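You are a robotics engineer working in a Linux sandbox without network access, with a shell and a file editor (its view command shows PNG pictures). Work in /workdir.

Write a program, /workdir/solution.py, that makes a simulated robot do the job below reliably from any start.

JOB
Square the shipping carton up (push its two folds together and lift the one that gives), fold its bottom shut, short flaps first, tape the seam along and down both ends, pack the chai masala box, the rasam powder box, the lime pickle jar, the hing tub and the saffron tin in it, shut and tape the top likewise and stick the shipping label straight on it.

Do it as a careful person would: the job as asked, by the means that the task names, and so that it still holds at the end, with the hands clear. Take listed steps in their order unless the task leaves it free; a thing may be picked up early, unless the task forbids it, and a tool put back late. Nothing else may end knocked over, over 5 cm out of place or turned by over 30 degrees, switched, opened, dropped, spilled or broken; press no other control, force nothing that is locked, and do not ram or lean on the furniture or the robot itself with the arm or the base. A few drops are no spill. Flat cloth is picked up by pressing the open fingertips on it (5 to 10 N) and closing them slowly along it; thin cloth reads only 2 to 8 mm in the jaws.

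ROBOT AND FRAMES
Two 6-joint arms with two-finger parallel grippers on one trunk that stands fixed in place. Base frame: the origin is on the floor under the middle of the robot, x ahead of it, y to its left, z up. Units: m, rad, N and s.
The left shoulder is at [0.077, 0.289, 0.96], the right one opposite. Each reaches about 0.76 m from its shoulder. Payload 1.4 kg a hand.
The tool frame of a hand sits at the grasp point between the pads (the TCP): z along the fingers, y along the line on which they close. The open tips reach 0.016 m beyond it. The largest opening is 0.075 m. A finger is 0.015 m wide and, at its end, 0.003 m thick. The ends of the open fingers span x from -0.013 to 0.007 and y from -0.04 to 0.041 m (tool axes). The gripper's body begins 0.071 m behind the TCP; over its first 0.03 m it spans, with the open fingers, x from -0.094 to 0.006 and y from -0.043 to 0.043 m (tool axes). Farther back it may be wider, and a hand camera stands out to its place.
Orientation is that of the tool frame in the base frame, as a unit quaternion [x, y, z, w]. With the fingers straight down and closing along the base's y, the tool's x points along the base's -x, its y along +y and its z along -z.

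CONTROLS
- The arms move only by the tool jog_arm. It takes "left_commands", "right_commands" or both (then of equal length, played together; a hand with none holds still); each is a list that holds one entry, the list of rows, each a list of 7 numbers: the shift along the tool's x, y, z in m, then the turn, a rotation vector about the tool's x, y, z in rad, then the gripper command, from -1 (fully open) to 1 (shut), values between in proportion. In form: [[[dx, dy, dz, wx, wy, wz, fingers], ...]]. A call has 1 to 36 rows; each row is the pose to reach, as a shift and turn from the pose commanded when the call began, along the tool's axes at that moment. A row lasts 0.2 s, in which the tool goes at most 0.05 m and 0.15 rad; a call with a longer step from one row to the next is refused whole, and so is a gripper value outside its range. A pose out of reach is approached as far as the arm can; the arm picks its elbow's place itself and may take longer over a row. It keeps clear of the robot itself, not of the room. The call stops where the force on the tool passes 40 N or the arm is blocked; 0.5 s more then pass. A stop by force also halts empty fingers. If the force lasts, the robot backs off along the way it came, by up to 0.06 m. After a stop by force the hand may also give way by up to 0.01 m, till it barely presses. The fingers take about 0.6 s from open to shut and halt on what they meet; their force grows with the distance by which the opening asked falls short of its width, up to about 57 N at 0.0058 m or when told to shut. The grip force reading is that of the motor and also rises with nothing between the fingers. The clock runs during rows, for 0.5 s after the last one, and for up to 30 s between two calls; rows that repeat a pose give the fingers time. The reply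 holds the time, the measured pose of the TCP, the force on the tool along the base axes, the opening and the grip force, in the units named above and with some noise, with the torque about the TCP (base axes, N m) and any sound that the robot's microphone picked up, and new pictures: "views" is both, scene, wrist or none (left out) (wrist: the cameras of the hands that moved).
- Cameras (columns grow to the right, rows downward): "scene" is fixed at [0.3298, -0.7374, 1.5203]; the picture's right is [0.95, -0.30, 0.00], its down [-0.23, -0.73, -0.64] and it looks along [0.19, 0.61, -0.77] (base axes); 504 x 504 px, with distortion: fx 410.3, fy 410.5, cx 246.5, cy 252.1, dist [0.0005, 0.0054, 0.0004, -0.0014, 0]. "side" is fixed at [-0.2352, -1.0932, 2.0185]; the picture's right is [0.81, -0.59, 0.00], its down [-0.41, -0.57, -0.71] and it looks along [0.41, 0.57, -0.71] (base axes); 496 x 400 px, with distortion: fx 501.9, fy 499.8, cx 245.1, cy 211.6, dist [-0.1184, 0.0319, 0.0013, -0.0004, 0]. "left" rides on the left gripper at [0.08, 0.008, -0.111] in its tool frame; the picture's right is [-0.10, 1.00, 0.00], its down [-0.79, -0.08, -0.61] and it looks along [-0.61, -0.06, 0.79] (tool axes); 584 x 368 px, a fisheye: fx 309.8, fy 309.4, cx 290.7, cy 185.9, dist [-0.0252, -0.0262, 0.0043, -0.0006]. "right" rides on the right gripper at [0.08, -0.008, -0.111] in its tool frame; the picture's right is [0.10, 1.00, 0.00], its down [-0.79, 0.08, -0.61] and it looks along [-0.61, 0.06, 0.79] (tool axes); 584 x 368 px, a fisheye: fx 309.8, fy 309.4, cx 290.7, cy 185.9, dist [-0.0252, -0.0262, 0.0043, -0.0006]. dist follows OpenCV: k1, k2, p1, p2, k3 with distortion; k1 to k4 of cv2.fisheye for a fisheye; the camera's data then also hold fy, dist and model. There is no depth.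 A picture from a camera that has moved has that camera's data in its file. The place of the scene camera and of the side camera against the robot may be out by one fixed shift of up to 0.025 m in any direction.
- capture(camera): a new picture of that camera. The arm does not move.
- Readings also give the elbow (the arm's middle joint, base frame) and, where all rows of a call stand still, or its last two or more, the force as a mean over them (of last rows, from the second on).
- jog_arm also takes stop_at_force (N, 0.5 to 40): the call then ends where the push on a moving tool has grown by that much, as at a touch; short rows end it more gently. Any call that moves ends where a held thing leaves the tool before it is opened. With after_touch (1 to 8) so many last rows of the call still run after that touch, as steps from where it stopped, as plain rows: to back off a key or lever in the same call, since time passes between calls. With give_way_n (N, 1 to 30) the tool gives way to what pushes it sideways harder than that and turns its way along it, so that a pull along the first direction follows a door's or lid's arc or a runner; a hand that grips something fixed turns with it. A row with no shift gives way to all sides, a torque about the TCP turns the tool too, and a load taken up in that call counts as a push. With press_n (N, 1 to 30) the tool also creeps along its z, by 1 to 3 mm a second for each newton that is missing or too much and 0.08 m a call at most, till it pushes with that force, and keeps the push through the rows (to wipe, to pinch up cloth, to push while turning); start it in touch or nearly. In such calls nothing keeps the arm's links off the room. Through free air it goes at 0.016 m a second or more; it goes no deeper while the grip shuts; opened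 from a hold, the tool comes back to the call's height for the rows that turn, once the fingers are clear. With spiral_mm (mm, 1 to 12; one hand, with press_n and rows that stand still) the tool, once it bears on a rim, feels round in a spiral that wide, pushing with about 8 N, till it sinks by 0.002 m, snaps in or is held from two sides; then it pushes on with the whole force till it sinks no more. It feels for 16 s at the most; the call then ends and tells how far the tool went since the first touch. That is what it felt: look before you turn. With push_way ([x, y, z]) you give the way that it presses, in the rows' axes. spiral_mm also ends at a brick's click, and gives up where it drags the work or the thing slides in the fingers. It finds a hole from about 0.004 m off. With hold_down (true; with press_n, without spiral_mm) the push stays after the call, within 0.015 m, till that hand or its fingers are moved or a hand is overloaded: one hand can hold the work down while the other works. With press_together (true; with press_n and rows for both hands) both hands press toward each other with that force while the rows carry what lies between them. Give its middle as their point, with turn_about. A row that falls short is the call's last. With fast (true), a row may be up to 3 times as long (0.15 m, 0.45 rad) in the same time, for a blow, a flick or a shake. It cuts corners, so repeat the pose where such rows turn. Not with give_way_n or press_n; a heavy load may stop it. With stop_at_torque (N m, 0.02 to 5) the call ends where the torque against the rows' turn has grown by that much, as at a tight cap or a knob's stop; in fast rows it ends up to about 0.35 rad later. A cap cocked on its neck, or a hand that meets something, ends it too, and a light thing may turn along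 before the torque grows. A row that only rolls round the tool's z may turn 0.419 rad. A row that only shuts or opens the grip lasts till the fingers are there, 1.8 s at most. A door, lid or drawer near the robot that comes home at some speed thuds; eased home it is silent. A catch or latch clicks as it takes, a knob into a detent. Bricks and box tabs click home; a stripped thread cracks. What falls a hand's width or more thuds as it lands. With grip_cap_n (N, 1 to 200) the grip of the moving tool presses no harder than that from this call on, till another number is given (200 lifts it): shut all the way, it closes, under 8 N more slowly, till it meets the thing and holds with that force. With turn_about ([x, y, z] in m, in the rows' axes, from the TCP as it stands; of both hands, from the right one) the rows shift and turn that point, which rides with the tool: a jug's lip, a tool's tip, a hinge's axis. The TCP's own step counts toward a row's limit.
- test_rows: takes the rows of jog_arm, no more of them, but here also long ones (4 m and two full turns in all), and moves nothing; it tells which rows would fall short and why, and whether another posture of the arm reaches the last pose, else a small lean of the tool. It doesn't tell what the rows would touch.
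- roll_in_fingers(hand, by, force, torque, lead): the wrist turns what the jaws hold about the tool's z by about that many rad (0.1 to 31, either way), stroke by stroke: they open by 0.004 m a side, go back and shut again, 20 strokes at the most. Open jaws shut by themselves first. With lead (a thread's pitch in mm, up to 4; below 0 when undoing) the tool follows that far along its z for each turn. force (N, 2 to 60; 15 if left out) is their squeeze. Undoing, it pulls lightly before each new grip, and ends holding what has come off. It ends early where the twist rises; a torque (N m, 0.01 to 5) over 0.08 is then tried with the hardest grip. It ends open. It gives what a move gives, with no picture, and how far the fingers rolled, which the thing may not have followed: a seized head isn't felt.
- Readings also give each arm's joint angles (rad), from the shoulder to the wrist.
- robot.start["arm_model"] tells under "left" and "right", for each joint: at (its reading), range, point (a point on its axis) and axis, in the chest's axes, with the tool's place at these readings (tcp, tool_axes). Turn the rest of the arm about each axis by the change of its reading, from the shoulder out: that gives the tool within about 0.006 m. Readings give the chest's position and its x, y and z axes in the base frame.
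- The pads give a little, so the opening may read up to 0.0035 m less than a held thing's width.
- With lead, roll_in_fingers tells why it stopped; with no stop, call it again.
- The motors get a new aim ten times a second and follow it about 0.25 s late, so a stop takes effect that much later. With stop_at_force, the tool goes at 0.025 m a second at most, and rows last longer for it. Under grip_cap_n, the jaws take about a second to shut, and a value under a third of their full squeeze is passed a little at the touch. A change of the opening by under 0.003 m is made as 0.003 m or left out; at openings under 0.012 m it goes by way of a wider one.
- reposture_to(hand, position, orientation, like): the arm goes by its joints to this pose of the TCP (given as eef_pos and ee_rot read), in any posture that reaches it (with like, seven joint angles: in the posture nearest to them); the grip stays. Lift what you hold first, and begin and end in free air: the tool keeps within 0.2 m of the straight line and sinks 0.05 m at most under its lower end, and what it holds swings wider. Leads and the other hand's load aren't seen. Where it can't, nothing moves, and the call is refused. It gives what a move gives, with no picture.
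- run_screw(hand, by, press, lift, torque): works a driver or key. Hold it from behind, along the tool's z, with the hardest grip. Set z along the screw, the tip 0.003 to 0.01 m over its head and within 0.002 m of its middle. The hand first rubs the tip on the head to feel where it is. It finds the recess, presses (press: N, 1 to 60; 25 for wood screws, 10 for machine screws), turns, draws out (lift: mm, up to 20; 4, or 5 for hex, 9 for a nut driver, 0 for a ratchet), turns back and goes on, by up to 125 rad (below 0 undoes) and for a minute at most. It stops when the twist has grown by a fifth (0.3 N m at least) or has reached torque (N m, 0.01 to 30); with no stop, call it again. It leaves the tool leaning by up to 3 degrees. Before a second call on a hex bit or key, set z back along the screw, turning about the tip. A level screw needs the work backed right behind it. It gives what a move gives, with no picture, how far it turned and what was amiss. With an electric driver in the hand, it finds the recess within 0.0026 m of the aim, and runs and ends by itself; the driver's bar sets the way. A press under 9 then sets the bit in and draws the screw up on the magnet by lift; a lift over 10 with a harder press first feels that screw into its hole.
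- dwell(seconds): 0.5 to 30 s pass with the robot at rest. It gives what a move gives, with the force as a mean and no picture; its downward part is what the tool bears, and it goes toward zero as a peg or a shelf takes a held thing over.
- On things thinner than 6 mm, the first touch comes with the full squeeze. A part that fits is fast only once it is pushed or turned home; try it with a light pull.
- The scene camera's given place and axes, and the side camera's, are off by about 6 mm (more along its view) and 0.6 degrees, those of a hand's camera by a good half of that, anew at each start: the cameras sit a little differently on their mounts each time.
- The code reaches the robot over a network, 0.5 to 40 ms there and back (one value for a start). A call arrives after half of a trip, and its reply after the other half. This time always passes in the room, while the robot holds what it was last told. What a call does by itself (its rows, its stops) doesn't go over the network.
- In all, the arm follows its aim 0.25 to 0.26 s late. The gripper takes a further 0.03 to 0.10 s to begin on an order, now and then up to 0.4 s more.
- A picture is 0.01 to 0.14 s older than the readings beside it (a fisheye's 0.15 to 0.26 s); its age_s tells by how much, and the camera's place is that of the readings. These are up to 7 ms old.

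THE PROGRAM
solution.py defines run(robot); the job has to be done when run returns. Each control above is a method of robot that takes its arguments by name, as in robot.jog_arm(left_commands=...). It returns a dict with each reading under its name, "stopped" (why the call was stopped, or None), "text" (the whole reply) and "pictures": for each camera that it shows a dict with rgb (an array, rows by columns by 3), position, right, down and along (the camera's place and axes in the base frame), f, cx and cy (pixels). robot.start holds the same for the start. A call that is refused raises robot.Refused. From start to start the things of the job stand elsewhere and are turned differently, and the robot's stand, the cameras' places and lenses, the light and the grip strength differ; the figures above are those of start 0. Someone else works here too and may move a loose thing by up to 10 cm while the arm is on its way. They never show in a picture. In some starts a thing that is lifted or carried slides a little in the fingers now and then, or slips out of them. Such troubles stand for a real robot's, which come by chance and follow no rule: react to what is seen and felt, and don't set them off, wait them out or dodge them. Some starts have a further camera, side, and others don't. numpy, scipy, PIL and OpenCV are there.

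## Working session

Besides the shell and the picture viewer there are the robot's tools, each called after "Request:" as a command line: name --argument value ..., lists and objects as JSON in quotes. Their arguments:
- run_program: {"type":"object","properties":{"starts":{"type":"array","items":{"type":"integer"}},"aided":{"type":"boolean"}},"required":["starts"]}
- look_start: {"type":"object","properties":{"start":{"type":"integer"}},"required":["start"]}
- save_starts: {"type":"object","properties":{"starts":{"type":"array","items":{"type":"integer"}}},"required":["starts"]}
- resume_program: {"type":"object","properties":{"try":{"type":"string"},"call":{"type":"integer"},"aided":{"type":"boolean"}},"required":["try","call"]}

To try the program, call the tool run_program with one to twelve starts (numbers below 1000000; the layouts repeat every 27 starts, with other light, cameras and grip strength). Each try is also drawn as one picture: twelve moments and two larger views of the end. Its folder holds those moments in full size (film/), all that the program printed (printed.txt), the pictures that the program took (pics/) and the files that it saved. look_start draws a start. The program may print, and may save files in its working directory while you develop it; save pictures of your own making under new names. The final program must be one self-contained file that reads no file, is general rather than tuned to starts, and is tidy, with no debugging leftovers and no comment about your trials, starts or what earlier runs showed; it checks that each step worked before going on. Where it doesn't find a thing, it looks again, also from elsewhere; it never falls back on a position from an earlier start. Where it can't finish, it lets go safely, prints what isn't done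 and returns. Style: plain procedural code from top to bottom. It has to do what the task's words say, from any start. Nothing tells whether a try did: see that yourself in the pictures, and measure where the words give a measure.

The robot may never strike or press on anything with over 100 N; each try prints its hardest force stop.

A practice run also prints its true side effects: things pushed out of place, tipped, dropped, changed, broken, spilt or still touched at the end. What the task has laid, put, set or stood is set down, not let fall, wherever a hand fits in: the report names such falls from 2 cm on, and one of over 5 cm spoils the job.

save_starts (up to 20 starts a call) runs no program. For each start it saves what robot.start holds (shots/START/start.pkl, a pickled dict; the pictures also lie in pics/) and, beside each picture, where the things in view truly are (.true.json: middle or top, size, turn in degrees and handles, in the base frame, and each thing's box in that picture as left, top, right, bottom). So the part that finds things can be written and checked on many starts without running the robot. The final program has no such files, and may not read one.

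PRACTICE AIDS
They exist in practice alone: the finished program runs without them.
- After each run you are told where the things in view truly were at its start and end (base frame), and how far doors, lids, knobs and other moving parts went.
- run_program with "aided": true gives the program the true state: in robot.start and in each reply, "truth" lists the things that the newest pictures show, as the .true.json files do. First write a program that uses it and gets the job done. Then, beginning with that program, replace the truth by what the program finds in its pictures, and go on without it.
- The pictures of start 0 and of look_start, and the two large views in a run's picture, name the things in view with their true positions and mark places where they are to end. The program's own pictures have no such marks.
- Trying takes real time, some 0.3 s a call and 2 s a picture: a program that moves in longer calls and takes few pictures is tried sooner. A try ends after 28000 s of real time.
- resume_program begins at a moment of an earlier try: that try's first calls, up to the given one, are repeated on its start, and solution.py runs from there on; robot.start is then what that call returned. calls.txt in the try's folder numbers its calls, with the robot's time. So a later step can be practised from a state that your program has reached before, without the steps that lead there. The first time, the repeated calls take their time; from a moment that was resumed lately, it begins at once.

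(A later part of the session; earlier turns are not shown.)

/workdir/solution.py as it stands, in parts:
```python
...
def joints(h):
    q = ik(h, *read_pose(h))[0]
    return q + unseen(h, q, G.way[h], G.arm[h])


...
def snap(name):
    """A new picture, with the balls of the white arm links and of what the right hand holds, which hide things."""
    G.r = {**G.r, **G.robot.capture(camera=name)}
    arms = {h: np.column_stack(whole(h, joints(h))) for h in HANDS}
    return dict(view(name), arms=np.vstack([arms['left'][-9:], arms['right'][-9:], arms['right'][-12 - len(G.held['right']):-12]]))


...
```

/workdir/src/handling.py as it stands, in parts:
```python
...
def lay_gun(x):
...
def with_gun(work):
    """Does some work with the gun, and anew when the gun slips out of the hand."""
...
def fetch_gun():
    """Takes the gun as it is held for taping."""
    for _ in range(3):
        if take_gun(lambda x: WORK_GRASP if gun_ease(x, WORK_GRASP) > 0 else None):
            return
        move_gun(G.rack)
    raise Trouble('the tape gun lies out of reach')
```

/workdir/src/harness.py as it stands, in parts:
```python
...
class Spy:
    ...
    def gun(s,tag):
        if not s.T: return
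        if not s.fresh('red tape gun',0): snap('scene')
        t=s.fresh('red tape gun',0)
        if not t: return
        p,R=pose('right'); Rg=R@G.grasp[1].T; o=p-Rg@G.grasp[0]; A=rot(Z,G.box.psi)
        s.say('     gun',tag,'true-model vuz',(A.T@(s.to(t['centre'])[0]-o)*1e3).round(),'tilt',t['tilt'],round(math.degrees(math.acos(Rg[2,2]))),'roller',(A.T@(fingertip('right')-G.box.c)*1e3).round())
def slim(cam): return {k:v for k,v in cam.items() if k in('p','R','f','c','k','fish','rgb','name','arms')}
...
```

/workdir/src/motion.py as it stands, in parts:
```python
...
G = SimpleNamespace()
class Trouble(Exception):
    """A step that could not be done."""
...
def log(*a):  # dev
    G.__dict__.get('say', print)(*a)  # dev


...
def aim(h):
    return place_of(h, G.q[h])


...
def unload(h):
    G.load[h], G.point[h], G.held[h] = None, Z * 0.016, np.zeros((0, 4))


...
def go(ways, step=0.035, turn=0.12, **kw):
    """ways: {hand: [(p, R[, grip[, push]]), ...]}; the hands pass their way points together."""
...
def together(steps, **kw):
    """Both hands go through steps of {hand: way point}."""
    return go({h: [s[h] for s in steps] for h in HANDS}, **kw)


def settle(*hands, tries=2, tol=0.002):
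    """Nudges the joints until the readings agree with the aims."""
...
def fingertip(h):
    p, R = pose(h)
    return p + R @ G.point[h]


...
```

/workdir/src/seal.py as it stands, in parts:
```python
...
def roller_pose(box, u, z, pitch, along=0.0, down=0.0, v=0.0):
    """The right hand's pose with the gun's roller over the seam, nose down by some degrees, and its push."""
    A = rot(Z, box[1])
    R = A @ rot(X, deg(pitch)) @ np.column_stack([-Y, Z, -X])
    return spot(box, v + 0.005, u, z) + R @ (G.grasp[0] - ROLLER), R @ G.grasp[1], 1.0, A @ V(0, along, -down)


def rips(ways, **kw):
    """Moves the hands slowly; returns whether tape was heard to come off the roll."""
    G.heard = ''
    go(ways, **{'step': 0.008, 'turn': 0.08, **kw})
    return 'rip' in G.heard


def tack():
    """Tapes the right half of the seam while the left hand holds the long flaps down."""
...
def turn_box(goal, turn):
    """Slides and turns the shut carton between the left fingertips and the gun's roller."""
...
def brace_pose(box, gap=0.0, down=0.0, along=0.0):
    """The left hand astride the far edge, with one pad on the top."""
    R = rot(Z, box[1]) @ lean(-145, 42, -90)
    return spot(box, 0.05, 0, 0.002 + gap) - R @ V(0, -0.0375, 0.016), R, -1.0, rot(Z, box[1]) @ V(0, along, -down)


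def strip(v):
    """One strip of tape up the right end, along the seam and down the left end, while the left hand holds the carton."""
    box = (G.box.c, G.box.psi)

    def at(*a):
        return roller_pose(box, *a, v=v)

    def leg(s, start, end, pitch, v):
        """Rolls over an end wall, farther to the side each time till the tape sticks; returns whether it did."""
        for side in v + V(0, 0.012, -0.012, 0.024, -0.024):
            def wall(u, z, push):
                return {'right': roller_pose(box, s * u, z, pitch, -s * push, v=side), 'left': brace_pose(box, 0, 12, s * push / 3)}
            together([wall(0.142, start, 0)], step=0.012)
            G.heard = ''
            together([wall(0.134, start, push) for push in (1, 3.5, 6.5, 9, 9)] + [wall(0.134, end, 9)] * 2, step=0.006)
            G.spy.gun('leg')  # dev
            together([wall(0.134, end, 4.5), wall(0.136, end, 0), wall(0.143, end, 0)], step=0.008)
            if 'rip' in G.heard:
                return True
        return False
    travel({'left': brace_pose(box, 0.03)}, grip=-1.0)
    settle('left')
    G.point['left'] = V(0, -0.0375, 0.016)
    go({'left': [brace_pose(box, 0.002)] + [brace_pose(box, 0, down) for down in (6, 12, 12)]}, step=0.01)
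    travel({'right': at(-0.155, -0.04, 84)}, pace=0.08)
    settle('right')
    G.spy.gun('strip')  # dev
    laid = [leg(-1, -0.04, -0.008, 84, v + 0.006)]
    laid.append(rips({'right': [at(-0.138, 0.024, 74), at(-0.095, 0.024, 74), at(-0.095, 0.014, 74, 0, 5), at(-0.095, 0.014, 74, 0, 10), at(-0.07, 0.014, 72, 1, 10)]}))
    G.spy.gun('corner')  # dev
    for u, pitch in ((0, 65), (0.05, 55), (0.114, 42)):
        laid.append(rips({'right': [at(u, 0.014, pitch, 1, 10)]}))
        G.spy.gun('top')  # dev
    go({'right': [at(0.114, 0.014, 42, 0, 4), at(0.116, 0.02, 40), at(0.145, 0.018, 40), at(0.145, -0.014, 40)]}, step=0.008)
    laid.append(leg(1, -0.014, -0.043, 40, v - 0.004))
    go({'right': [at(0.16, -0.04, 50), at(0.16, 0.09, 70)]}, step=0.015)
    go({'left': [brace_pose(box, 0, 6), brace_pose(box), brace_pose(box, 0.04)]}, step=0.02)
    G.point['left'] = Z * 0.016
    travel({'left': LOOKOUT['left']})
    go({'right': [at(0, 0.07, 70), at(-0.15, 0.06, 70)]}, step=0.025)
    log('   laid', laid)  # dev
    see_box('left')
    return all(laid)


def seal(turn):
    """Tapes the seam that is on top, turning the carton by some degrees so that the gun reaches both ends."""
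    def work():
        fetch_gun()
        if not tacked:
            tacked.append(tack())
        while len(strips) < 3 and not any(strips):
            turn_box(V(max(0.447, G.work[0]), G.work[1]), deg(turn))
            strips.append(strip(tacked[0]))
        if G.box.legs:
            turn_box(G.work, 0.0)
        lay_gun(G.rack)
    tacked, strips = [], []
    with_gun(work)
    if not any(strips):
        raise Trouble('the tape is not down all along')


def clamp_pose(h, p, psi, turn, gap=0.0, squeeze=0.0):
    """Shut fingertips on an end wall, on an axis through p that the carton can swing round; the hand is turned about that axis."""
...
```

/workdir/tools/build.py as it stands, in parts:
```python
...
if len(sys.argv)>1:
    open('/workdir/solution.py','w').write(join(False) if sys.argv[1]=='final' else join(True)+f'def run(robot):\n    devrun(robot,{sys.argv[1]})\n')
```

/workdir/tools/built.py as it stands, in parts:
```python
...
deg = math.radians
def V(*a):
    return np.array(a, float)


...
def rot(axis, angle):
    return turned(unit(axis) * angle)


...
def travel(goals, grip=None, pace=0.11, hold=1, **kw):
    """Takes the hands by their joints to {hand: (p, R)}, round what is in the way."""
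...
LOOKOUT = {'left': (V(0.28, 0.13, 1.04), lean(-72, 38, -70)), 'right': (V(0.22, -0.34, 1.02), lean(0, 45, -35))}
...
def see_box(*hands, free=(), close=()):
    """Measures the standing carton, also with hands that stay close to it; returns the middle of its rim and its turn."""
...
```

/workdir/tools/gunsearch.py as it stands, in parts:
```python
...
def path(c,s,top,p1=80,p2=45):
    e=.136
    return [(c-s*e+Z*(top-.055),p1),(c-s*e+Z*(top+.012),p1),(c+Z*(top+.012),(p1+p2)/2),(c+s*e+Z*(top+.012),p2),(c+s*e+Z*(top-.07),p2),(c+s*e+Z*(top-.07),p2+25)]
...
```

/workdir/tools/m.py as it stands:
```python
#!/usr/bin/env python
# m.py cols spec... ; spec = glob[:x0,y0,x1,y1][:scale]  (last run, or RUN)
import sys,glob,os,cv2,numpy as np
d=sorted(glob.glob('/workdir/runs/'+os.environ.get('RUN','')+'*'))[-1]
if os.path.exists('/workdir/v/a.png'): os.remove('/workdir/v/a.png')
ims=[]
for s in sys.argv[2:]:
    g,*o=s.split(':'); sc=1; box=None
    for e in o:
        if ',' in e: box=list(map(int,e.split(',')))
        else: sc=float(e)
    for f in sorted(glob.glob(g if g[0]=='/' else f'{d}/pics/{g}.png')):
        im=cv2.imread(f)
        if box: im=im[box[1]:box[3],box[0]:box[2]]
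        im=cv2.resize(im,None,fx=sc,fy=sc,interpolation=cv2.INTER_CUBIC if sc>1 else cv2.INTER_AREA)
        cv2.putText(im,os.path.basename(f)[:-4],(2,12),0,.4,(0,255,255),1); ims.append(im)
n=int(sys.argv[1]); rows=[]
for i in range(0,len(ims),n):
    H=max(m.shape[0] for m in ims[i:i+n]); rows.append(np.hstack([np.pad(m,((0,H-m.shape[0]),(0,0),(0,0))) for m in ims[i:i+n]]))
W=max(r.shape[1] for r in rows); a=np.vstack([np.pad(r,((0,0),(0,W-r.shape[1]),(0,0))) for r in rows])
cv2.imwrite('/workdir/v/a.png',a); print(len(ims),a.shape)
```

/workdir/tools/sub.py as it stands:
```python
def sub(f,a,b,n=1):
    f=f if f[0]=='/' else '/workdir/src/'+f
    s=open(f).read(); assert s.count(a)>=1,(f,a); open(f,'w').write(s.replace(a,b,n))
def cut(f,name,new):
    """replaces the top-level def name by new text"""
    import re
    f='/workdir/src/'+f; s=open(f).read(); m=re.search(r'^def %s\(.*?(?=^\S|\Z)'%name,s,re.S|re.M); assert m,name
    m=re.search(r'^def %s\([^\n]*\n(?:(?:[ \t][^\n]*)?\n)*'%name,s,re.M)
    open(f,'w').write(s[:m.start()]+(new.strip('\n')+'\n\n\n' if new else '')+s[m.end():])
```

```bash
cd /workdir && python3 - <<'E'
import sys; sys.path.insert(0,'tools')
from sub import *
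cut('seal.py','strip','''def strip(v):
    """One strip of tape up the right end, along the seam and down the left end, while the left hand holds the carton. Returns whether it is down."""
    box = (G.box.c, G.box.psi)

    def at(*a):
        return roller_pose(box, *a, v=v)

    def leg(s, start, end, pitch, v):
        """Rolls over an end wall, farther to the side each time till the tape sticks."""
        for side in v + V(0, 0.012, -0.012, 0.024, -0.024):
            def wall(u, z, push):
                return {'right': roller_pose(box, s * u, z, pitch, -s * push, v=side), 'left': brace_pose(box, 0, 12, s * push / 3)}
            together([wall(0.143, start, 0)], step=0.012)
            G.heard = ''
            together([wall(0.134, start, push) for push in (1, 3.5, 6.5, 9, 9)] + [wall(0.134, end, 9)] * 2, step=0.006)
            G.spy.gun('leg')  # dev
            firm = s * roller_at(box)[1] > 0.105
            together([wall(0.134, end, 4.5), wall(0.136, end, 0), wall(0.144, end, 0)], step=0.008)
            if 'rip' in G.heard or not firm:
                return firm
        return False

    def along():
        go({'right': [at(-0.142, 0.033, 76)]}, step=0.012)
        settle('right', tol=0.004)
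        G.spy.gun('corner')  # dev
        go({'right': [at(-0.1, 0.033, 75), at(-0.098, 0.014, 74), at(-0.098, 0.014, 74, 0, 5)]}, step=0.008)
        for u, pitch in ((-0.07, 72), (0, 65), (0.055, 54), (0.114, 42)):
            here = roller_at(box)
            if abs(here[0]) > 0.035 or here[2] < 0.002:
                return False
            if not rips({'right': [(*aim('right'), 1.0, -Z * 10), at(u, 0.014, pitch, 1, 10)]}):
                return False
            G.spy.gun('top')  # dev
        go({'right': [at(0.114, 0.014, 42, 0, 4), at(0.116, 0.022, 40), at(0.147, 0.022, 40)]}, step=0.008)
        settle('right', tol=0.004)
        return True
    travel({'left': brace_pose(box, 0.03)}, grip=-1.0)
    settle('left')
    G.point['left'] = V(0, -0.0375, 0.016)
    go({'left': [brace_pose(box, 0.002)] + [brace_pose(box, 0, down) for down in (6, 12, 12)]}, step=0.01)
    travel({'right': at(-0.155, -0.04, 84)}, pace=0.08)
    settle('right')
    G.spy.gun('strip')  # dev
    laid = leg(-1, -0.04, -0.005, 84, v + 0.003) and along() and leg(1, -0.014, -0.043, 40, v - 0.004)
    u = roller_at(box)[1]
    u, pitch = u + 0.012 * np.sign(u), np.interp(u, (-0.14, 0.14), (80, 48))
    go({'right': [(*aim('right'), 1.0, 0 * Z), at(u, max(-0.03, roller_at(box)[2] + 0.01), pitch), at(u, 0.09, max(70, pitch))]}, step=0.015)
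    go({'left': [brace_pose(box, 0, 6), brace_pose(box), brace_pose(box, 0.04)]}, step=0.02)
    unload('left')
    travel({'left': LOOKOUT['left']})
    go({'right': [at(min(u, 0), 0.07, 70), at(-0.15, 0.06, 70)]}, step=0.025)
    log('   laid', laid)  # dev
    see_box('left')
    return laid
''')
sub('seal.py','def rips(','''def roller_at(box):
    """Where the roller is by the arm's readings: across, along and above the carton."""
    return (fingertip('right') - box[0]) @ rot(Z, box[1])


def rips(''')
cut('seal.py','seal','''def seal(turn):
    """Tapes the seam that is on top, turning the carton by some degrees so that the gun reaches both ends."""
    def work():
        fetch_gun()
        if not tacked:
            tacked.append(tack())
        if not laid:
            turn_box(V(max(0.447, G.work[0]), G.work[1]), deg(turn))
            laid.extend([True] * strip(tacked[0]))
        if laid and G.box.legs:
            turn_box(G.work, 0.0)
        lay_gun(G.rack)
    tacked, laid = [], []
    for _ in range(3):
        with_gun(work)
        if laid:
            return
    raise Trouble('the tape is not down all along')
''')
E
python3 tools/build.py "last=4,watch=(4,),src='084_start5',first=4"; LAST=4 python3 tools/dry.py 5 2>&1 | head -2
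```

```text
Traceback (most recent call last):
  File "/workdir/tools/dry.py", line 78, in <module>
```

Request:
resume_program --try "084_start5" --call 169 --aided true

```text
start 5: the program ran to its end; ended at 540 s after 137 calls; force stops 0; side effects: order gun is still touched; picture: runs/089_start5/film.png
truly, at the start (base frame, m): shipping carton middle [0.478, -0.105, 0.742], turned -90.0 degrees; chai masala box middle [0.479, 0.19, 0.777], turned -68.0 degrees; shipping carton inside top [0.433, -0.105, 0.828], turned -90.0 degrees; rasam powder box middle [0.333, 0.112, 0.777], turned 81.0 degrees; lime pickle jar middle [0.588, 0.282, 0.775], turned -138.0 degrees; hing tub middle [0.658, 0.027, 0.771], turned -71.0 degrees; saffron tin middle [0.469, 0.352, 0.758], turned 96.0 degrees; shipping label middle [0.603, 0.14, 0.815], turned -90.0 degrees; shipping carton left bottom flap middle [0.388, -0.07, 0.749], turned to 0.0 degrees (shut 90.0, open 0.0); shipping carton front bottom flap middle [0.384, -0.105, 0.742], turned to 0.0 degrees (shut 90.0, open 0.0); shipping carton left wall middle [0.478, -0.07, 0.749], turned to 2.0 degrees (shut 90.0, open 0.0); shipping carton back bottom flap middle [0.384, -0.275, 0.752], turned to 0.0 degrees (shut 90.0, open 0.0); shipping carton right bottom flap middle [0.388, -0.31, 0.745], turned to -0.0 degrees (shut 90.0, open 0.0); shipping carton back wall middle [0.478, -0.275, 0.752], turned to 178.0 degrees (shut 90.0, open 0.0); label feeder middle [0.629, 0.14, 0.777], turned -90.0 degrees; shipping carton left top flap middle [0.568, -0.07, 0.749], turned to 0.0 degrees (shut 90.0, open 0.0)
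truly, at the end (base frame, m): shipping carton middle [0.372, -0.195, 0.876], turned -40.0 degrees; chai masala box middle [0.479, 0.19, 0.777], turned -68.0 degrees; shipping carton inside top [0.427, -0.129, 0.921], turned -40.0 degrees; rasam powder box middle [0.332, 0.16, 0.777], turned 63.0 degrees; lime pickle jar middle [0.588, 0.282, 0.775], turned -138.0 degrees; hing tub middle [0.376, 0.251, 0.771], turned -122.0 degrees; saffron tin middle [0.469, 0.352, 0.758], turned 96.0 degrees; shipping label middle [0.603, 0.14, 0.815], turned -90.0 degrees; red tape gun middle [0.577, -0.221, 1.112], turned -32.0 degrees; shipping carton left wall middle [0.333, -0.05, 0.876], turned to 90.2 degrees (shut 90.0, open 0.0); shipping carton left bottom flap middle [0.366, -0.078, 0.923], turned to 89.9 degrees (shut 90.0, open 0.0); shipping carton right bottom flap middle [0.487, -0.179, 0.923], turned to 89.9 degrees (shut 90.0, open 0.0); shipping carton back bottom flap middle [0.454, -0.094, 0.927], turned to 90.2 degrees (shut 90.0, open 0.0); shipping carton front bottom flap middle [0.399, -0.162, 0.927], turned to 89.6 degrees (shut 90.0, open 0.0); shipping carton right wall middle [0.521, -0.206, 0.876], turned to 90.2 degrees (shut 90.0, open 0.0); shipping carton left top flap middle [0.333, -0.05, 0.787], turned to -0.0 degrees (shut 90.0, open 0.0)
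truly, parts that move: shipping carton left bottom flap turns from 90 (shut) to 0 (open) degrees: 0 at the start, 0 to 90 on the way, 89.9 at the end; shipping carton front bottom flap turns from 90 (shut) to 0 (open) degrees: 0 at the start, 0 to 90.3 on the way, 89.6 at the end; shipping carton left wall turns from 90 (shut) to 0 (open) degrees: 2 at the start, 2 to 90.3 on the way, 90.2 at the end; shipping carton back bottom flap turns from 90 (shut) to 0 (open) degrees: 0 at the start, 0 to 90.3 on the way, 90.2 at the end; shipping carton right bottom flap turns from 90 (shut) to 0 (open) degrees: -0 at the start, -0 to 90 on the way, 89.9 at the end; shipping carton back wall turns from 90 (shut) to 0 (open) degrees: 178 at the start, 89.7 to 178 on the way, 89.8 at the end; shipping carton left top flap turns from 90 (shut) to 0 (open) degrees: 0 at the start, 0 to 0 on the way, -0 at the end; shipping carton front top flap turns from 90 (shut) to 0 (open) degrees: -0.2 at the start, -0.2 to -0.1 on the way, -0.1 at the end
```

```bash
cd /workdir; cat runs/089_start5/log.txt | grep -v eased | cut -c1-150 | sed 's/true-model vuz//' | head -70
```

```text
[169 310s] == 4 taping the bottom
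[170 317s]      ~  [0.358, -0.14, 0.876] yaw -89
[176 321s]    gun at hover [-0.002 -0.001  0.021] 0.9932 0.8511
[176 321s]      err gun [-2. -0.] 0 tilt 0
[180 326s]    gripped gun 0.0219 59.3
[184 338s]      gun tack  [-0.  2. -8.] tilt 90 90 roller [   1. -100.   46.]
[185 340s]    >> heard: rip, rip
[185 340s]      gun tack pressed  [ 1.  0. -6.] tilt 92 91 roller [  9. -79.  19.]
[186 343s]    >> heard: rip, rip
[187 346s]    >> heard: snap
[192 352s]    box [ 0.444 -0.133] 0 far=97 near=86 1.00/0.98 err [-1.  2.] -1 | 
[194 357s]      ~  [0.358, -0.136, 0.876] yaw -89
[195 361s]      ~  [0.393, -0.213, 0.876] yaw -35
[195 361s]    short of [ 1. -0.  1.] [ 4.  1. -1.]
[200 367s]    box [ 0.444 -0.141] 55 0.99/0.98 err [ 2. -2.] 0 | 
[207 379s]      gun strip  [ -0.   2. -11.] tilt 90 90 roller [   2. -152.  -40.]
[209 383s]    >> heard: rip
[209 383s]      ~  [0.386, -0.208, 0.876] yaw -37
[209 383s]      gun leg  [-1. -5. -9.] tilt 89 88 roller [  -3. -116.  -17.]
[212 387s]      gun corner  [  0.  -0. -12.] tilt 90 90 roller [   4. -145.   32.]
[214 393s]    >> heard: snap
[217 399s]    laid False
[220 399s]    box [ 0.439 -0.136] 53 1.00/0.98 err [ 0. -1.] 0 | 
[228 418s]      err gun [-8. -4.] -1 tilt 0
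[234 421s]    gun at hover [0.008 0.003 0.015] 0.9969 0.8031
[234 421s]      err gun [-0. -1.] 0 tilt 0
[238 426s]    gripped gun 0.0219 59.3
[243 434s]      ~  [0.385, -0.21, 0.876] yaw -37
[246 444s]      gun strip  [ 1.  2. -8.] tilt 90 90 roller [   5. -157.  -39.]
[248 448s]    >> heard: rip
[248 448s]      ~  [0.376, -0.205, 0.876] yaw -39
[248 448s]      gun leg  [-0. -5. -6.] tilt 88 88 roller [  -2. -118.  -17.]
[252 453s]      gun corner  [ 0.  1. -8.] tilt 90 90 roller [   8. -139.   33.]
[255 461s]    >> heard: snap
[258 467s]    laid False
[261 467s]    box [ 0.431 -0.134] 51 1.00/0.98 err [0. 2.] 0 | 
[269 486s]      err gun [-12.   2.] 0 tilt 0
[275 489s]    gun at hover [ 0.012 -0.003  0.008] 0.9965 0.8085
[275 489s]      err gun [ 0. -1.] 0 tilt 0
[279 494s]    gripped gun 0.0219 58.9
[283 506s]      ~  [0.372, -0.202, 0.876] yaw -39
[284 508s]      ~  [0.392, -0.211, 0.876] yaw -35
[284 508s]    short of [ 1. -3.  2.] [ 5. -2. -2.]
[285 510s]      ~  [0.393, -0.211, 0.876] yaw -35
[289 514s]    box [ 0.445 -0.139] 56 0.99/0.98 err [ 2. -2.] 0 | 
[296 525s]      gun strip  [  4.   2. -11.] tilt 92 90 roller [   4. -151.  -42.]
[298 530s]      ~  [0.371, -0.196, 0.876] yaw -40
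[298 530s]      gun leg  [  3.  -4. -10.] tilt 90 87 roller [  -6. -104.  -19.]
[300 534s]      ~  [0.372, -0.195, 0.876] yaw -40
[303 539s]    laid False
[306 539s]    box [ 0.427 -0.126] 51 1.00/0.98 err [-0.  0.] 1 | 
[306 539s] CRASH Traceback (most recent call last):
  File "solution.py", line 2247, in devrun
    log('==',i,name); spy.watch=i in watch; spy.pics=i in pics; step(); ckpt(i+1)
                                                                ~~~~^^
  File "solution.py", line 2138, in tape_bottom
    seal(56)
    ~~~~^^^^
  File "solution.py", line 1941, in seal
    with_gun(work)
    ~~~~~~~~^^^^^^
  File "solution.py", line 1394, in with_gun
    return work()
  File "solution.py", line 1935, in work
    laid.extend([True] * strip(tacked[0]))
                ~~~~~~~^~~~~~~~~~~~~~~~~~
TypeError: can't multiply sequence by non-int of type 'numpy.bool'
```

```bash
cd /workdir && python3 - <<'E'
import sys; sys.path.insert(0,'tools')
from sub import *
sub('seal.py',"s * push / 3)}","s * push * 0.55)}")
sub('seal.py',"laid.extend([True] * strip(tacked[0]))","laid.append(strip(tacked[0]))")
sub('seal.py',"        if not laid:\n            turn_box","        if not any(laid):\n            turn_box")
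sub('seal.py',"if laid and G.box.legs","if any(laid) and G.box.legs")
sub('seal.py',"        if laid:\n","        if any(laid):\n")
E
python3 tools/build.py "last=4,watch=(4,),src='084_start5',first=4" && python3 - <<'E'
s=open('/workdir/solution.py').read()
a="""        go({'right': [at(-0.1, 0.033, 75), at(-0.098, 0.014, 74), at(-0.098, 0.014, 74, 0, 5)]}, step=0.008)
"""
b="""        for e in (at(-0.12, 0.033, 75), at(-0.1, 0.033, 75), at(-0.098, 0.014, 74), at(-0.098, 0.014, 74, 0, 5)):
            go({'right': [e]*2}, step=0.008); G.spy.gun('x'); log(G.r['right_force'], G.q['right'].round(2), (joints('right')-G.q['right']).round(3)); snap('scene'); snap('side')
        snap('left'); snap('right')
        raise Trouble('end')
"""
assert a in s
open('/workdir/solution.py','w').write(s.replace(a,b))
E
```

```text
(no output)
```

Request:
resume_program --try "084_start5" --call 169 --aided true

```text
start 5: the program ran to its end; ended at 508 s after 117 calls; force stops 0; side effects: none; picture: runs/090_start5/film.png
truly, at the start (base frame, m): shipping carton middle [0.478, -0.105, 0.742], turned -90.0 degrees; chai masala box middle [0.479, 0.19, 0.777], turned -68.0 degrees; shipping carton inside top [0.433, -0.105, 0.828], turned -90.0 degrees; rasam powder box middle [0.333, 0.112, 0.777], turned 81.0 degrees; lime pickle jar middle [0.588, 0.282, 0.775], turned -138.0 degrees; hing tub middle [0.658, 0.027, 0.771], turned -71.0 degrees; saffron tin middle [0.469, 0.352, 0.758], turned 96.0 degrees; shipping label middle [0.603, 0.14, 0.815], turned -90.0 degrees; shipping carton left bottom flap middle [0.388, -0.07, 0.749], turned to 0.0 degrees (shut 90.0, open 0.0); shipping carton front bottom flap middle [0.384, -0.105, 0.742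], turned to 0.0 degrees (shut 90.0, open 0.0); shipping carton left wall middle [0.478, -0.07, 0.749], turned to 2.0 degrees (shut 90.0, open 0.0); shipping carton back bottom flap middle [0.384, -0.275, 0.752], turned to 0.0 degrees (shut 90.0, open 0.0); shipping carton right bottom flap middle [0.388, -0.31, 0.745], turned to -0.0 degrees (shut 90.0, open 0.0); shipping carton back wall middle [0.478, -0.275, 0.752], turned to 178.0 degrees (shut 90.0, open 0.0); label feeder middle [0.629, 0.14, 0.777], turned -90.0 degrees; shipping carton left top flap middle [0.568, -0.07, 0.749], turned to 0.0 degrees (shut 90.0, open 0.0)
truly, at the end (base frame, m): shipping carton middle [0.361, -0.193, 0.876], turned -44.0 degrees; chai masala box middle [0.479, 0.19, 0.777], turned -68.0 degrees; shipping carton inside top [0.421, -0.13, 0.921], turned -44.0 degrees; rasam powder box middle [0.332, 0.16, 0.777], turned 63.0 degrees; lime pickle jar middle [0.588, 0.282, 0.775], turned -138.0 degrees; hing tub middle [0.376, 0.251, 0.771], turned -122.0 degrees; saffron tin middle [0.469, 0.352, 0.758], turned 96.0 degrees; shipping label middle [0.603, 0.14, 0.815], turned -90.0 degrees; shipping carton right bottom flap middle [0.477, -0.184, 0.923], turned to 89.8 degrees (shut 90.0, open 0.0); shipping carton front bottom flap middle [0.391, -0.162, 0.927], turned to 89.9 degrees (shut 90.0, open 0.0); shipping carton right wall middle [0.509, -0.214, 0.876], turned to 90.2 degrees (shut 90.0, open 0.0); shipping carton back bottom flap middle [0.451, -0.098, 0.927], turned to 90.1 degrees (shut 90.0, open 0.0); shipping carton left bottom flap middle [0.364, -0.075, 0.923], turned to 89.8 degrees (shut 90.0, open 0.0); shipping carton back wall middle [0.48, -0.067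, 0.876], turned to 89.8 degrees (shut 90.0, open 0.0); shipping carton right top flap middle [0.509, -0.214, 0.787], turned to 0.2 degrees (shut 90.0, open 0.0); shipping carton left wall middle [0.333, -0.046, 0.876], turned to 90.2 degrees (shut 90.0, open 0.0)
truly, parts that move: shipping carton left bottom flap turns from 90 (shut) to 0 (open) degrees: 0 at the start, 0 to 90 on the way, 89.8 at the end; shipping carton front bottom flap turns from 90 (shut) to 0 (open) degrees: 0 at the start, 0 to 90.3 on the way, 89.9 at the end; shipping carton left wall turns from 90 (shut) to 0 (open) degrees: 2 at the start, 2 to 90.3 on the way, 90.2 at the end; shipping carton back bottom flap turns from 90 (shut) to 0 (open) degrees: 0 at the start, 0 to 90.3 on the way, 90.1 at the end; shipping carton right bottom flap turns from 90 (shut) to 0 (open) degrees: -0 at the start, -0 to 90 on the way, 89.8 at the end; shipping carton back wall turns from 90 (shut) to 0 (open) degrees: 178 at the start, 89.7 to 178 on the way, 89.8 at the end; shipping carton left top flap turns from 90 (shut) to 0 (open) degrees: 0 at the start, 0 to 0 on the way, -0 at the end; shipping carton front top flap turns from 90 (shut) to 0 (open) degrees: -0.2 at the start, -0.2 to 0.9 on the way, 0.9 at the end
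```

```bash
cd /workdir; cat runs/090_start5/log.txt | grep -v eased | cut -c1-190 | sed 's/true-model vuz//' | tail -18; ls runs/090_start5/pics/*.png | tail -10 | xargs -n1 basename | tr '\n' ' '; python3 tools/m.py 3 $(ls runs/090_start5/pics/*.png | tail -10 | sed -n '3p;7p;8p;9p' | xargs -n1 basename | sed 's/.png//')
```

```text
[237 426s]      ~  [0.364, -0.19, 0.876] yaw -44
[238 428s]      ~  [0.393, -0.214, 0.876] yaw -35
[238 428s]    short of [ 2. -1.  2.] [ 3. -3. -2.]
[243 434s]    box [ 0.444 -0.142] 55 0.99/0.98 err [ 2. -1.] 0 | 
[247 441s]      ~  [0.392, -0.215, 0.876] yaw -35
[250 445s]      gun strip  [-2.  3. -8.] tilt 89 90 roller [   2. -150.  -43.]
[252 450s]    >> heard: rip
[252 450s]      ~  [0.362, -0.194, 0.876] yaw -43
[252 450s]      gun leg  [-3. -4. -6.] tilt 86 87 roller [  -8. -100.  -19.]
[253 452s]      ~  [0.361, -0.193, 0.876] yaw -44
[254 454s]    >> heard: snap
[257 460s]    laid False
[260 460s]    box [ 0.422 -0.127] 47 1.00/0.98 err [0. 1.] 1 | 
[261 466s]    >> heard: thud | stopped in row 25 (right hand): the held thing left the tool; the commanded pose is now the measured one [0.2, 0.4, 0.6] [-0.5, 0.5, 0.5]
[270 481s]    found gun [ 0.634  -0.7768 -1.6271] 0.31 0.69
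[278 495s]    found gun [ 0.6262 -0.7812 -1.6713] 0.31 0.69
[286 508s]    found gun [ 0.623  -0.7624 -1.7262] 0.42 0.69
[286 508s] TROUBLE the gun is not to be seen
312_right.png 314_right.png 316_right.png 317_scene.png 318_side.png 320_right.png 322_right.png 324_right.png 325_scene.png 326_side.png 4 (872, 1752, 3)
```

View /workdir/v/a.png

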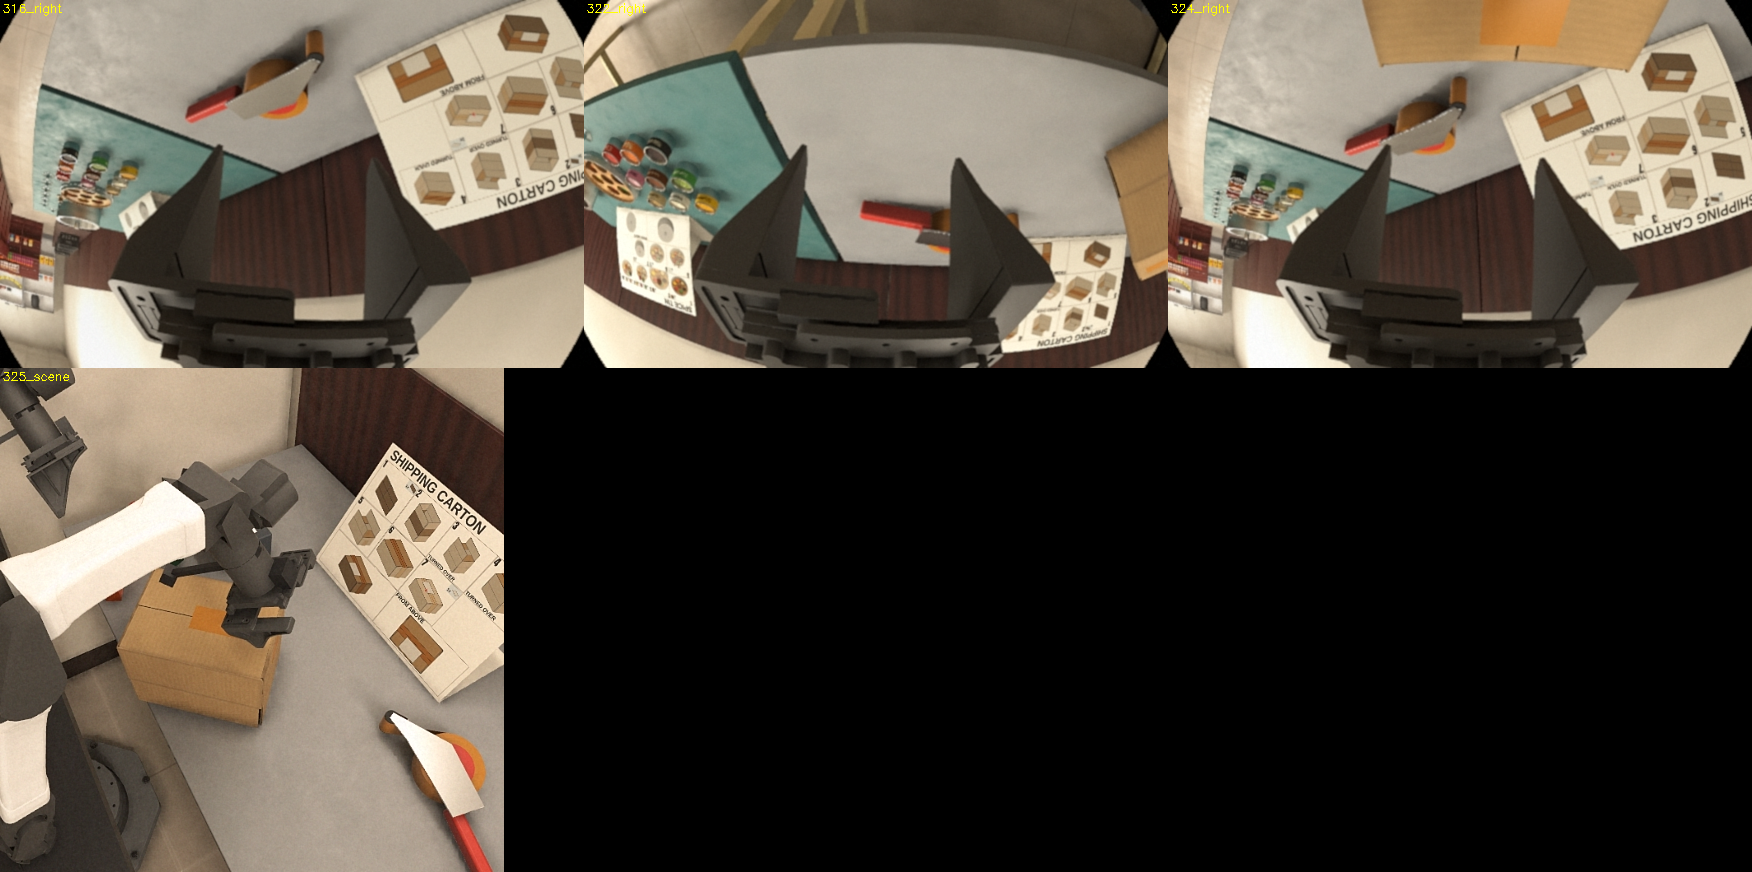

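```bash
cd /workdir; wc -l src/*.py; cat src/seal.py
```

```text
    55 src/calib.py
   129 src/carton.py
   223 src/erect.py
   153 src/fold.py
   134 src/geo.py
   219 src/handling.py
    89 src/harness.py
    67 src/job.py
   282 src/motion.py
   121 src/pack.py
    63 src/scene.py
   181 src/seal.py
   127 src/space.py
   191 src/things.py
   218 src/vision.py
  2252 total
from fold import *


def roller_pose(box, u, z, pitch, along=0.0, down=0.0, v=0.0):
    """The right hand's pose with the gun's roller over the seam, nose down by some degrees, and its push."""
    A = rot(Z, box[1])
    R = A @ rot(X, deg(pitch)) @ np.column_stack([-Y, Z, -X])
    return spot(box, v + 0.005, u, z) + R @ (G.grasp[0] - ROLLER), R @ G.grasp[1], 1.0, A @ V(0, along, -down)


def roller_at(box):
    """Where the roller is by the arm's readings: across, along and above the carton."""
    return (fingertip('right') - box[0]) @ rot(Z, box[1])


def rips(ways, **kw):
    """Moves the hands slowly; returns whether tape was heard to come off the roll."""
    G.heard = ''
    go(ways, **{'step': 0.008, 'turn': 0.08, **kw})
    return 'rip' in G.heard


def tack():
    """Tapes the right half of the seam while the left hand holds the long flaps down."""
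    box = (G.box.c, G.box.psi)
    for v in (0, 0.012, -0.012, 0.024, -0.024):
        def at(u, z, *push):
            return roller_pose(box, u, z, 85, *push, v=v - 0.005)
        travel({'right': at(-0.1, 0.05)}, pace=0.08)
        settle('right')
        G.spy.gun('tack')  # dev
        stuck = rips({'right': [at(-0.1, 0.016), at(-0.1, 0.014, 0, 5), at(-0.1, 0.014, 0, 10), at(-0.1, 0.014, 0, 10), at(-0.085, 0.014, 2, 10)]})
        G.spy.gun('tack pressed')  # dev
        stuck = stuck and rips({'right': [at(-0.01, 0.014, 2, 10)]})
        u = -0.01 if stuck else -0.085
        go({'right': [at(u, 0.014, 0, 4), at(u, 0.02), at(u - 0.01, 0.06), at(-0.1, 0.09), at(-0.17, 0.06)]}, step=0.02)
        if stuck:
            go({'left': [hold_pose(box, 0.002, 5), hold_pose(box, 0.004), hold_pose(box, 0.06)]}, step=0.015)
            see_box('left', free=('far', 'near'))
            if min(G.box.flaps['far'], G.box.flaps['near']) < 70:
                raise Trouble('the tape did not hold the flaps')
            set_box(far=90, near=90)
            return v
    raise Trouble('the tape would not stick')


def end_pose(box, v=0.0, gap=0.0, push=0.0, up=0.0):
    """The left hand's shut fingertips on the left end wall."""
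    A = rot(Z, box[1])
    return (*tip(spot(box, v, LONG / 2 + 0.005 + gap, up - 0.032), A @ lean(-90, 45, -90)), 1.0, -A @ Y * push)


def turn_box(goal, turn):
    """Slides and turns the shut carton between the left fingertips and the gun's roller."""
    for _ in range(3):
        c, psi = G.box.c, G.box.psi
        if np.abs(c[:2] - goal).max() < 0.015 and abs(psi - turn) < deg(4):
            return
        off = -0.008 * np.sign(turn - psi) * (abs(turn - psi) > deg(8))

        def at(k, gap=0.0, push=0.0, up=0.0):
            box = (c + (V(*goal, c[2]) - c) * k, psi + (turn - psi) * k)
            return {'left': end_pose(box, off, gap, push, up), 'right': roller_pose(box, -0.134 - gap, up - 0.04, 85, push, v=-off)}
        travel(at(0, 0.03), grip=1.0, pace=0.08)
        together([at(0), at(0, 0, 2), at(0, 0, 3.5)], step=0.008)
        together([at(k, 0, 3.5) for k in (0.2, 0.4, 0.6, 0.8, 1, 1)], step=0.012, turn=0.07)
        make_good(at(1, 0, 3.5))
        together([at(1), at(1, 0.025), at(1, 0.03, 0, 0.05)], step=0.015)
        set_box(c=goal, psi=turn)
        see_box('left')


def brace_pose(box, gap=0.0, down=0.0, along=0.0):
    """The left hand astride the far edge, with one pad on the top."""
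    R = rot(Z, box[1]) @ lean(-145, 42, -90)
    return spot(box, 0.05, 0, 0.002 + gap) - R @ V(0, -0.0375, 0.016), R, -1.0, rot(Z, box[1]) @ V(0, along, -down)


def strip(v):
    """One strip of tape up the right end, along the seam and down the left end, while the left hand holds the carton. Returns whether it is down."""
    box = (G.box.c, G.box.psi)

    def at(*a):
        return roller_pose(box, *a, v=v)

    def leg(s, start, end, pitch, v):
        """Rolls over an end wall, farther to the side each time till the tape sticks."""
        for side in v + V(0, 0.012, -0.012, 0.024, -0.024):
            def wall(u, z, push):
                return {'right': roller_pose(box, s * u, z, pitch, -s * push, v=side), 'left': brace_pose(box, 0, 12, s * push * 0.55)}
            together([wall(0.143, start, 0)], step=0.012)
            G.heard = ''
            together([wall(0.134, start, push) for push in (1, 3.5, 6.5, 9, 9)] + [wall(0.134, end, 9)] * 2, step=0.006)
            G.spy.gun('leg')  # dev
            firm = s * roller_at(box)[1] > 0.105
            together([wall(0.134, end, 4.5), wall(0.136, end, 0), wall(0.144, end, 0)], step=0.008)
            if 'rip' in G.heard or not firm:
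                return firm
        return False

    def along():
        go({'right': [at(-0.142, 0.033, 76)]}, step=0.012)
        settle('right', tol=0.004)
        G.spy.gun('corner')  # dev
        go({'right': [at(-0.1, 0.033, 75), at(-0.098, 0.014, 74), at(-0.098, 0.014, 74, 0, 5)]}, step=0.008)
        for u, pitch in ((-0.07, 72), (0, 65), (0.055, 54), (0.114, 42)):
            here = roller_at(box)
            if abs(here[0]) > 0.035 or here[2] < 0.002:
                return False
            if not rips({'right': [(*aim('right'), 1.0, -Z * 10), at(u, 0.014, pitch, 1, 10)]}):
                return False
            G.spy.gun('top')  # dev
        go({'right': [at(0.114, 0.014, 42, 0, 4), at(0.116, 0.022, 40), at(0.147, 0.022, 40)]}, step=0.008)
        settle('right', tol=0.004)
        return True
    travel({'left': brace_pose(box, 0.03)}, grip=-1.0)
    settle('left')
    G.point['left'] = V(0, -0.0375, 0.016)
    go({'left': [brace_pose(box, 0.002)] + [brace_pose(box, 0, down) for down in (6, 12, 12)]}, step=0.01)
    travel({'right': at(-0.155, -0.04, 84)}, pace=0.08)
    settle('right')
    G.spy.gun('strip')  # dev
    laid = leg(-1, -0.04, -0.005, 84, v + 0.003) and along() and leg(1, -0.014, -0.043, 40, v - 0.004)
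    u = roller_at(box)[1]
    u, pitch = u + 0.012 * np.sign(u), np.interp(u, (-0.14, 0.14), (80, 48))
    go({'right': [(*aim('right'), 1.0, 0 * Z), at(u, max(-0.03, roller_at(box)[2] + 0.01), pitch), at(u, 0.09, max(70, pitch))]}, step=0.015)
    go({'left': [brace_pose(box, 0, 6), brace_pose(box), brace_pose(box, 0.04)]}, step=0.02)
    unload('left')
    travel({'left': LOOKOUT['left']})
    go({'right': [at(min(u, 0), 0.07, 70), at(-0.15, 0.06, 70)]}, step=0.025)
    log('   laid', laid)  # dev
    see_box('left')
    return laid


def seal(turn):
    """Tapes the seam that is on top, turning the carton by some degrees so that the gun reaches both ends."""
    def work():
        fetch_gun()
        if not tacked:
            tacked.append(tack())
        if not any(laid):
            turn_box(V(max(0.447, G.work[0]), G.work[1]), deg(turn))
            laid.append(strip(tacked[0]))
        if any(laid) and G.box.legs:
            turn_box(G.work, 0.0)
        lay_gun(G.rack)
    tacked, laid = [], []
    for _ in range(3):
        with_gun(work)
        if any(laid):
            return
    raise Trouble('the tape is not down all along')


def clamp_pose(h, p, psi, turn, gap=0.0, squeeze=0.0):
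    """Shut fingertips on an end wall, on an axis through p that the carton can swing round; the hand is turned about that axis."""
    A, s = rot(Z, psi), SIDE[h]
    R = A @ rot(Y, deg(turn - (60 if h == 'left' else 75))) @ lean(-90 * s, *((55 - turn / 8, 0) if h == 'left' else (45, 180)))
    return (*tip(p + A @ Y * s * (0.128 + gap), R), 1.0, -s * squeeze * A @ Y)


def flip():
    """Turns the carton over: held off its middle, it swings round as it is lifted, and is set down on its taped bottom."""
    def at(p, psi, *a):
        return {h: clamp_pose(h, p, psi, *a) for h in HANDS}

    def over(dx, z, *a):
        return at(V(G.work[0] + dx, G.work[1], TABLE + z), 0.0, *a)
    box = see_box(*HANDS)
    p = spot(box, -0.012, 0, -RIM - 0.036)
    travel(at(p, box[1], 0, 0.026), grip=1.0)
    settle(*HANDS)
    together([at(p, box[1], 0, 0, squeeze) for squeeze in (0, 2, 5, 10, 10)], step=0.008)
    together([over(0, 0.14, 0, 0, 10)] + [over(0, 0.175, 0, 0, 10)] * 6 + [over(0, 0.175, 45, 0, 10)] * 2 + [over(0, 0.175, 85, 0, 10)] * 3, step=0.008)
    together([over(0, 0.13, 85, 0, 10), over(0.02, 0.11, 85, 0, 10), over(0.02, 0.085, 85, 0, 10)], step=0.008)
    together([over(0.02, 0.085, 85, 0, 5), over(0.02, 0.085, 85), over(0.02, 0.1, 85, 0.03)], step=0.008)
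    set_box(c=G.work - (0.02, 0), psi=0.0, skew=0.0, legs=False, **dict.fromkeys(SIDES, 0))
    see_box(*HANDS)
    if G.box.sure < 0.9:
        raise Trouble('the carton did not come to stand on its bottom')
```

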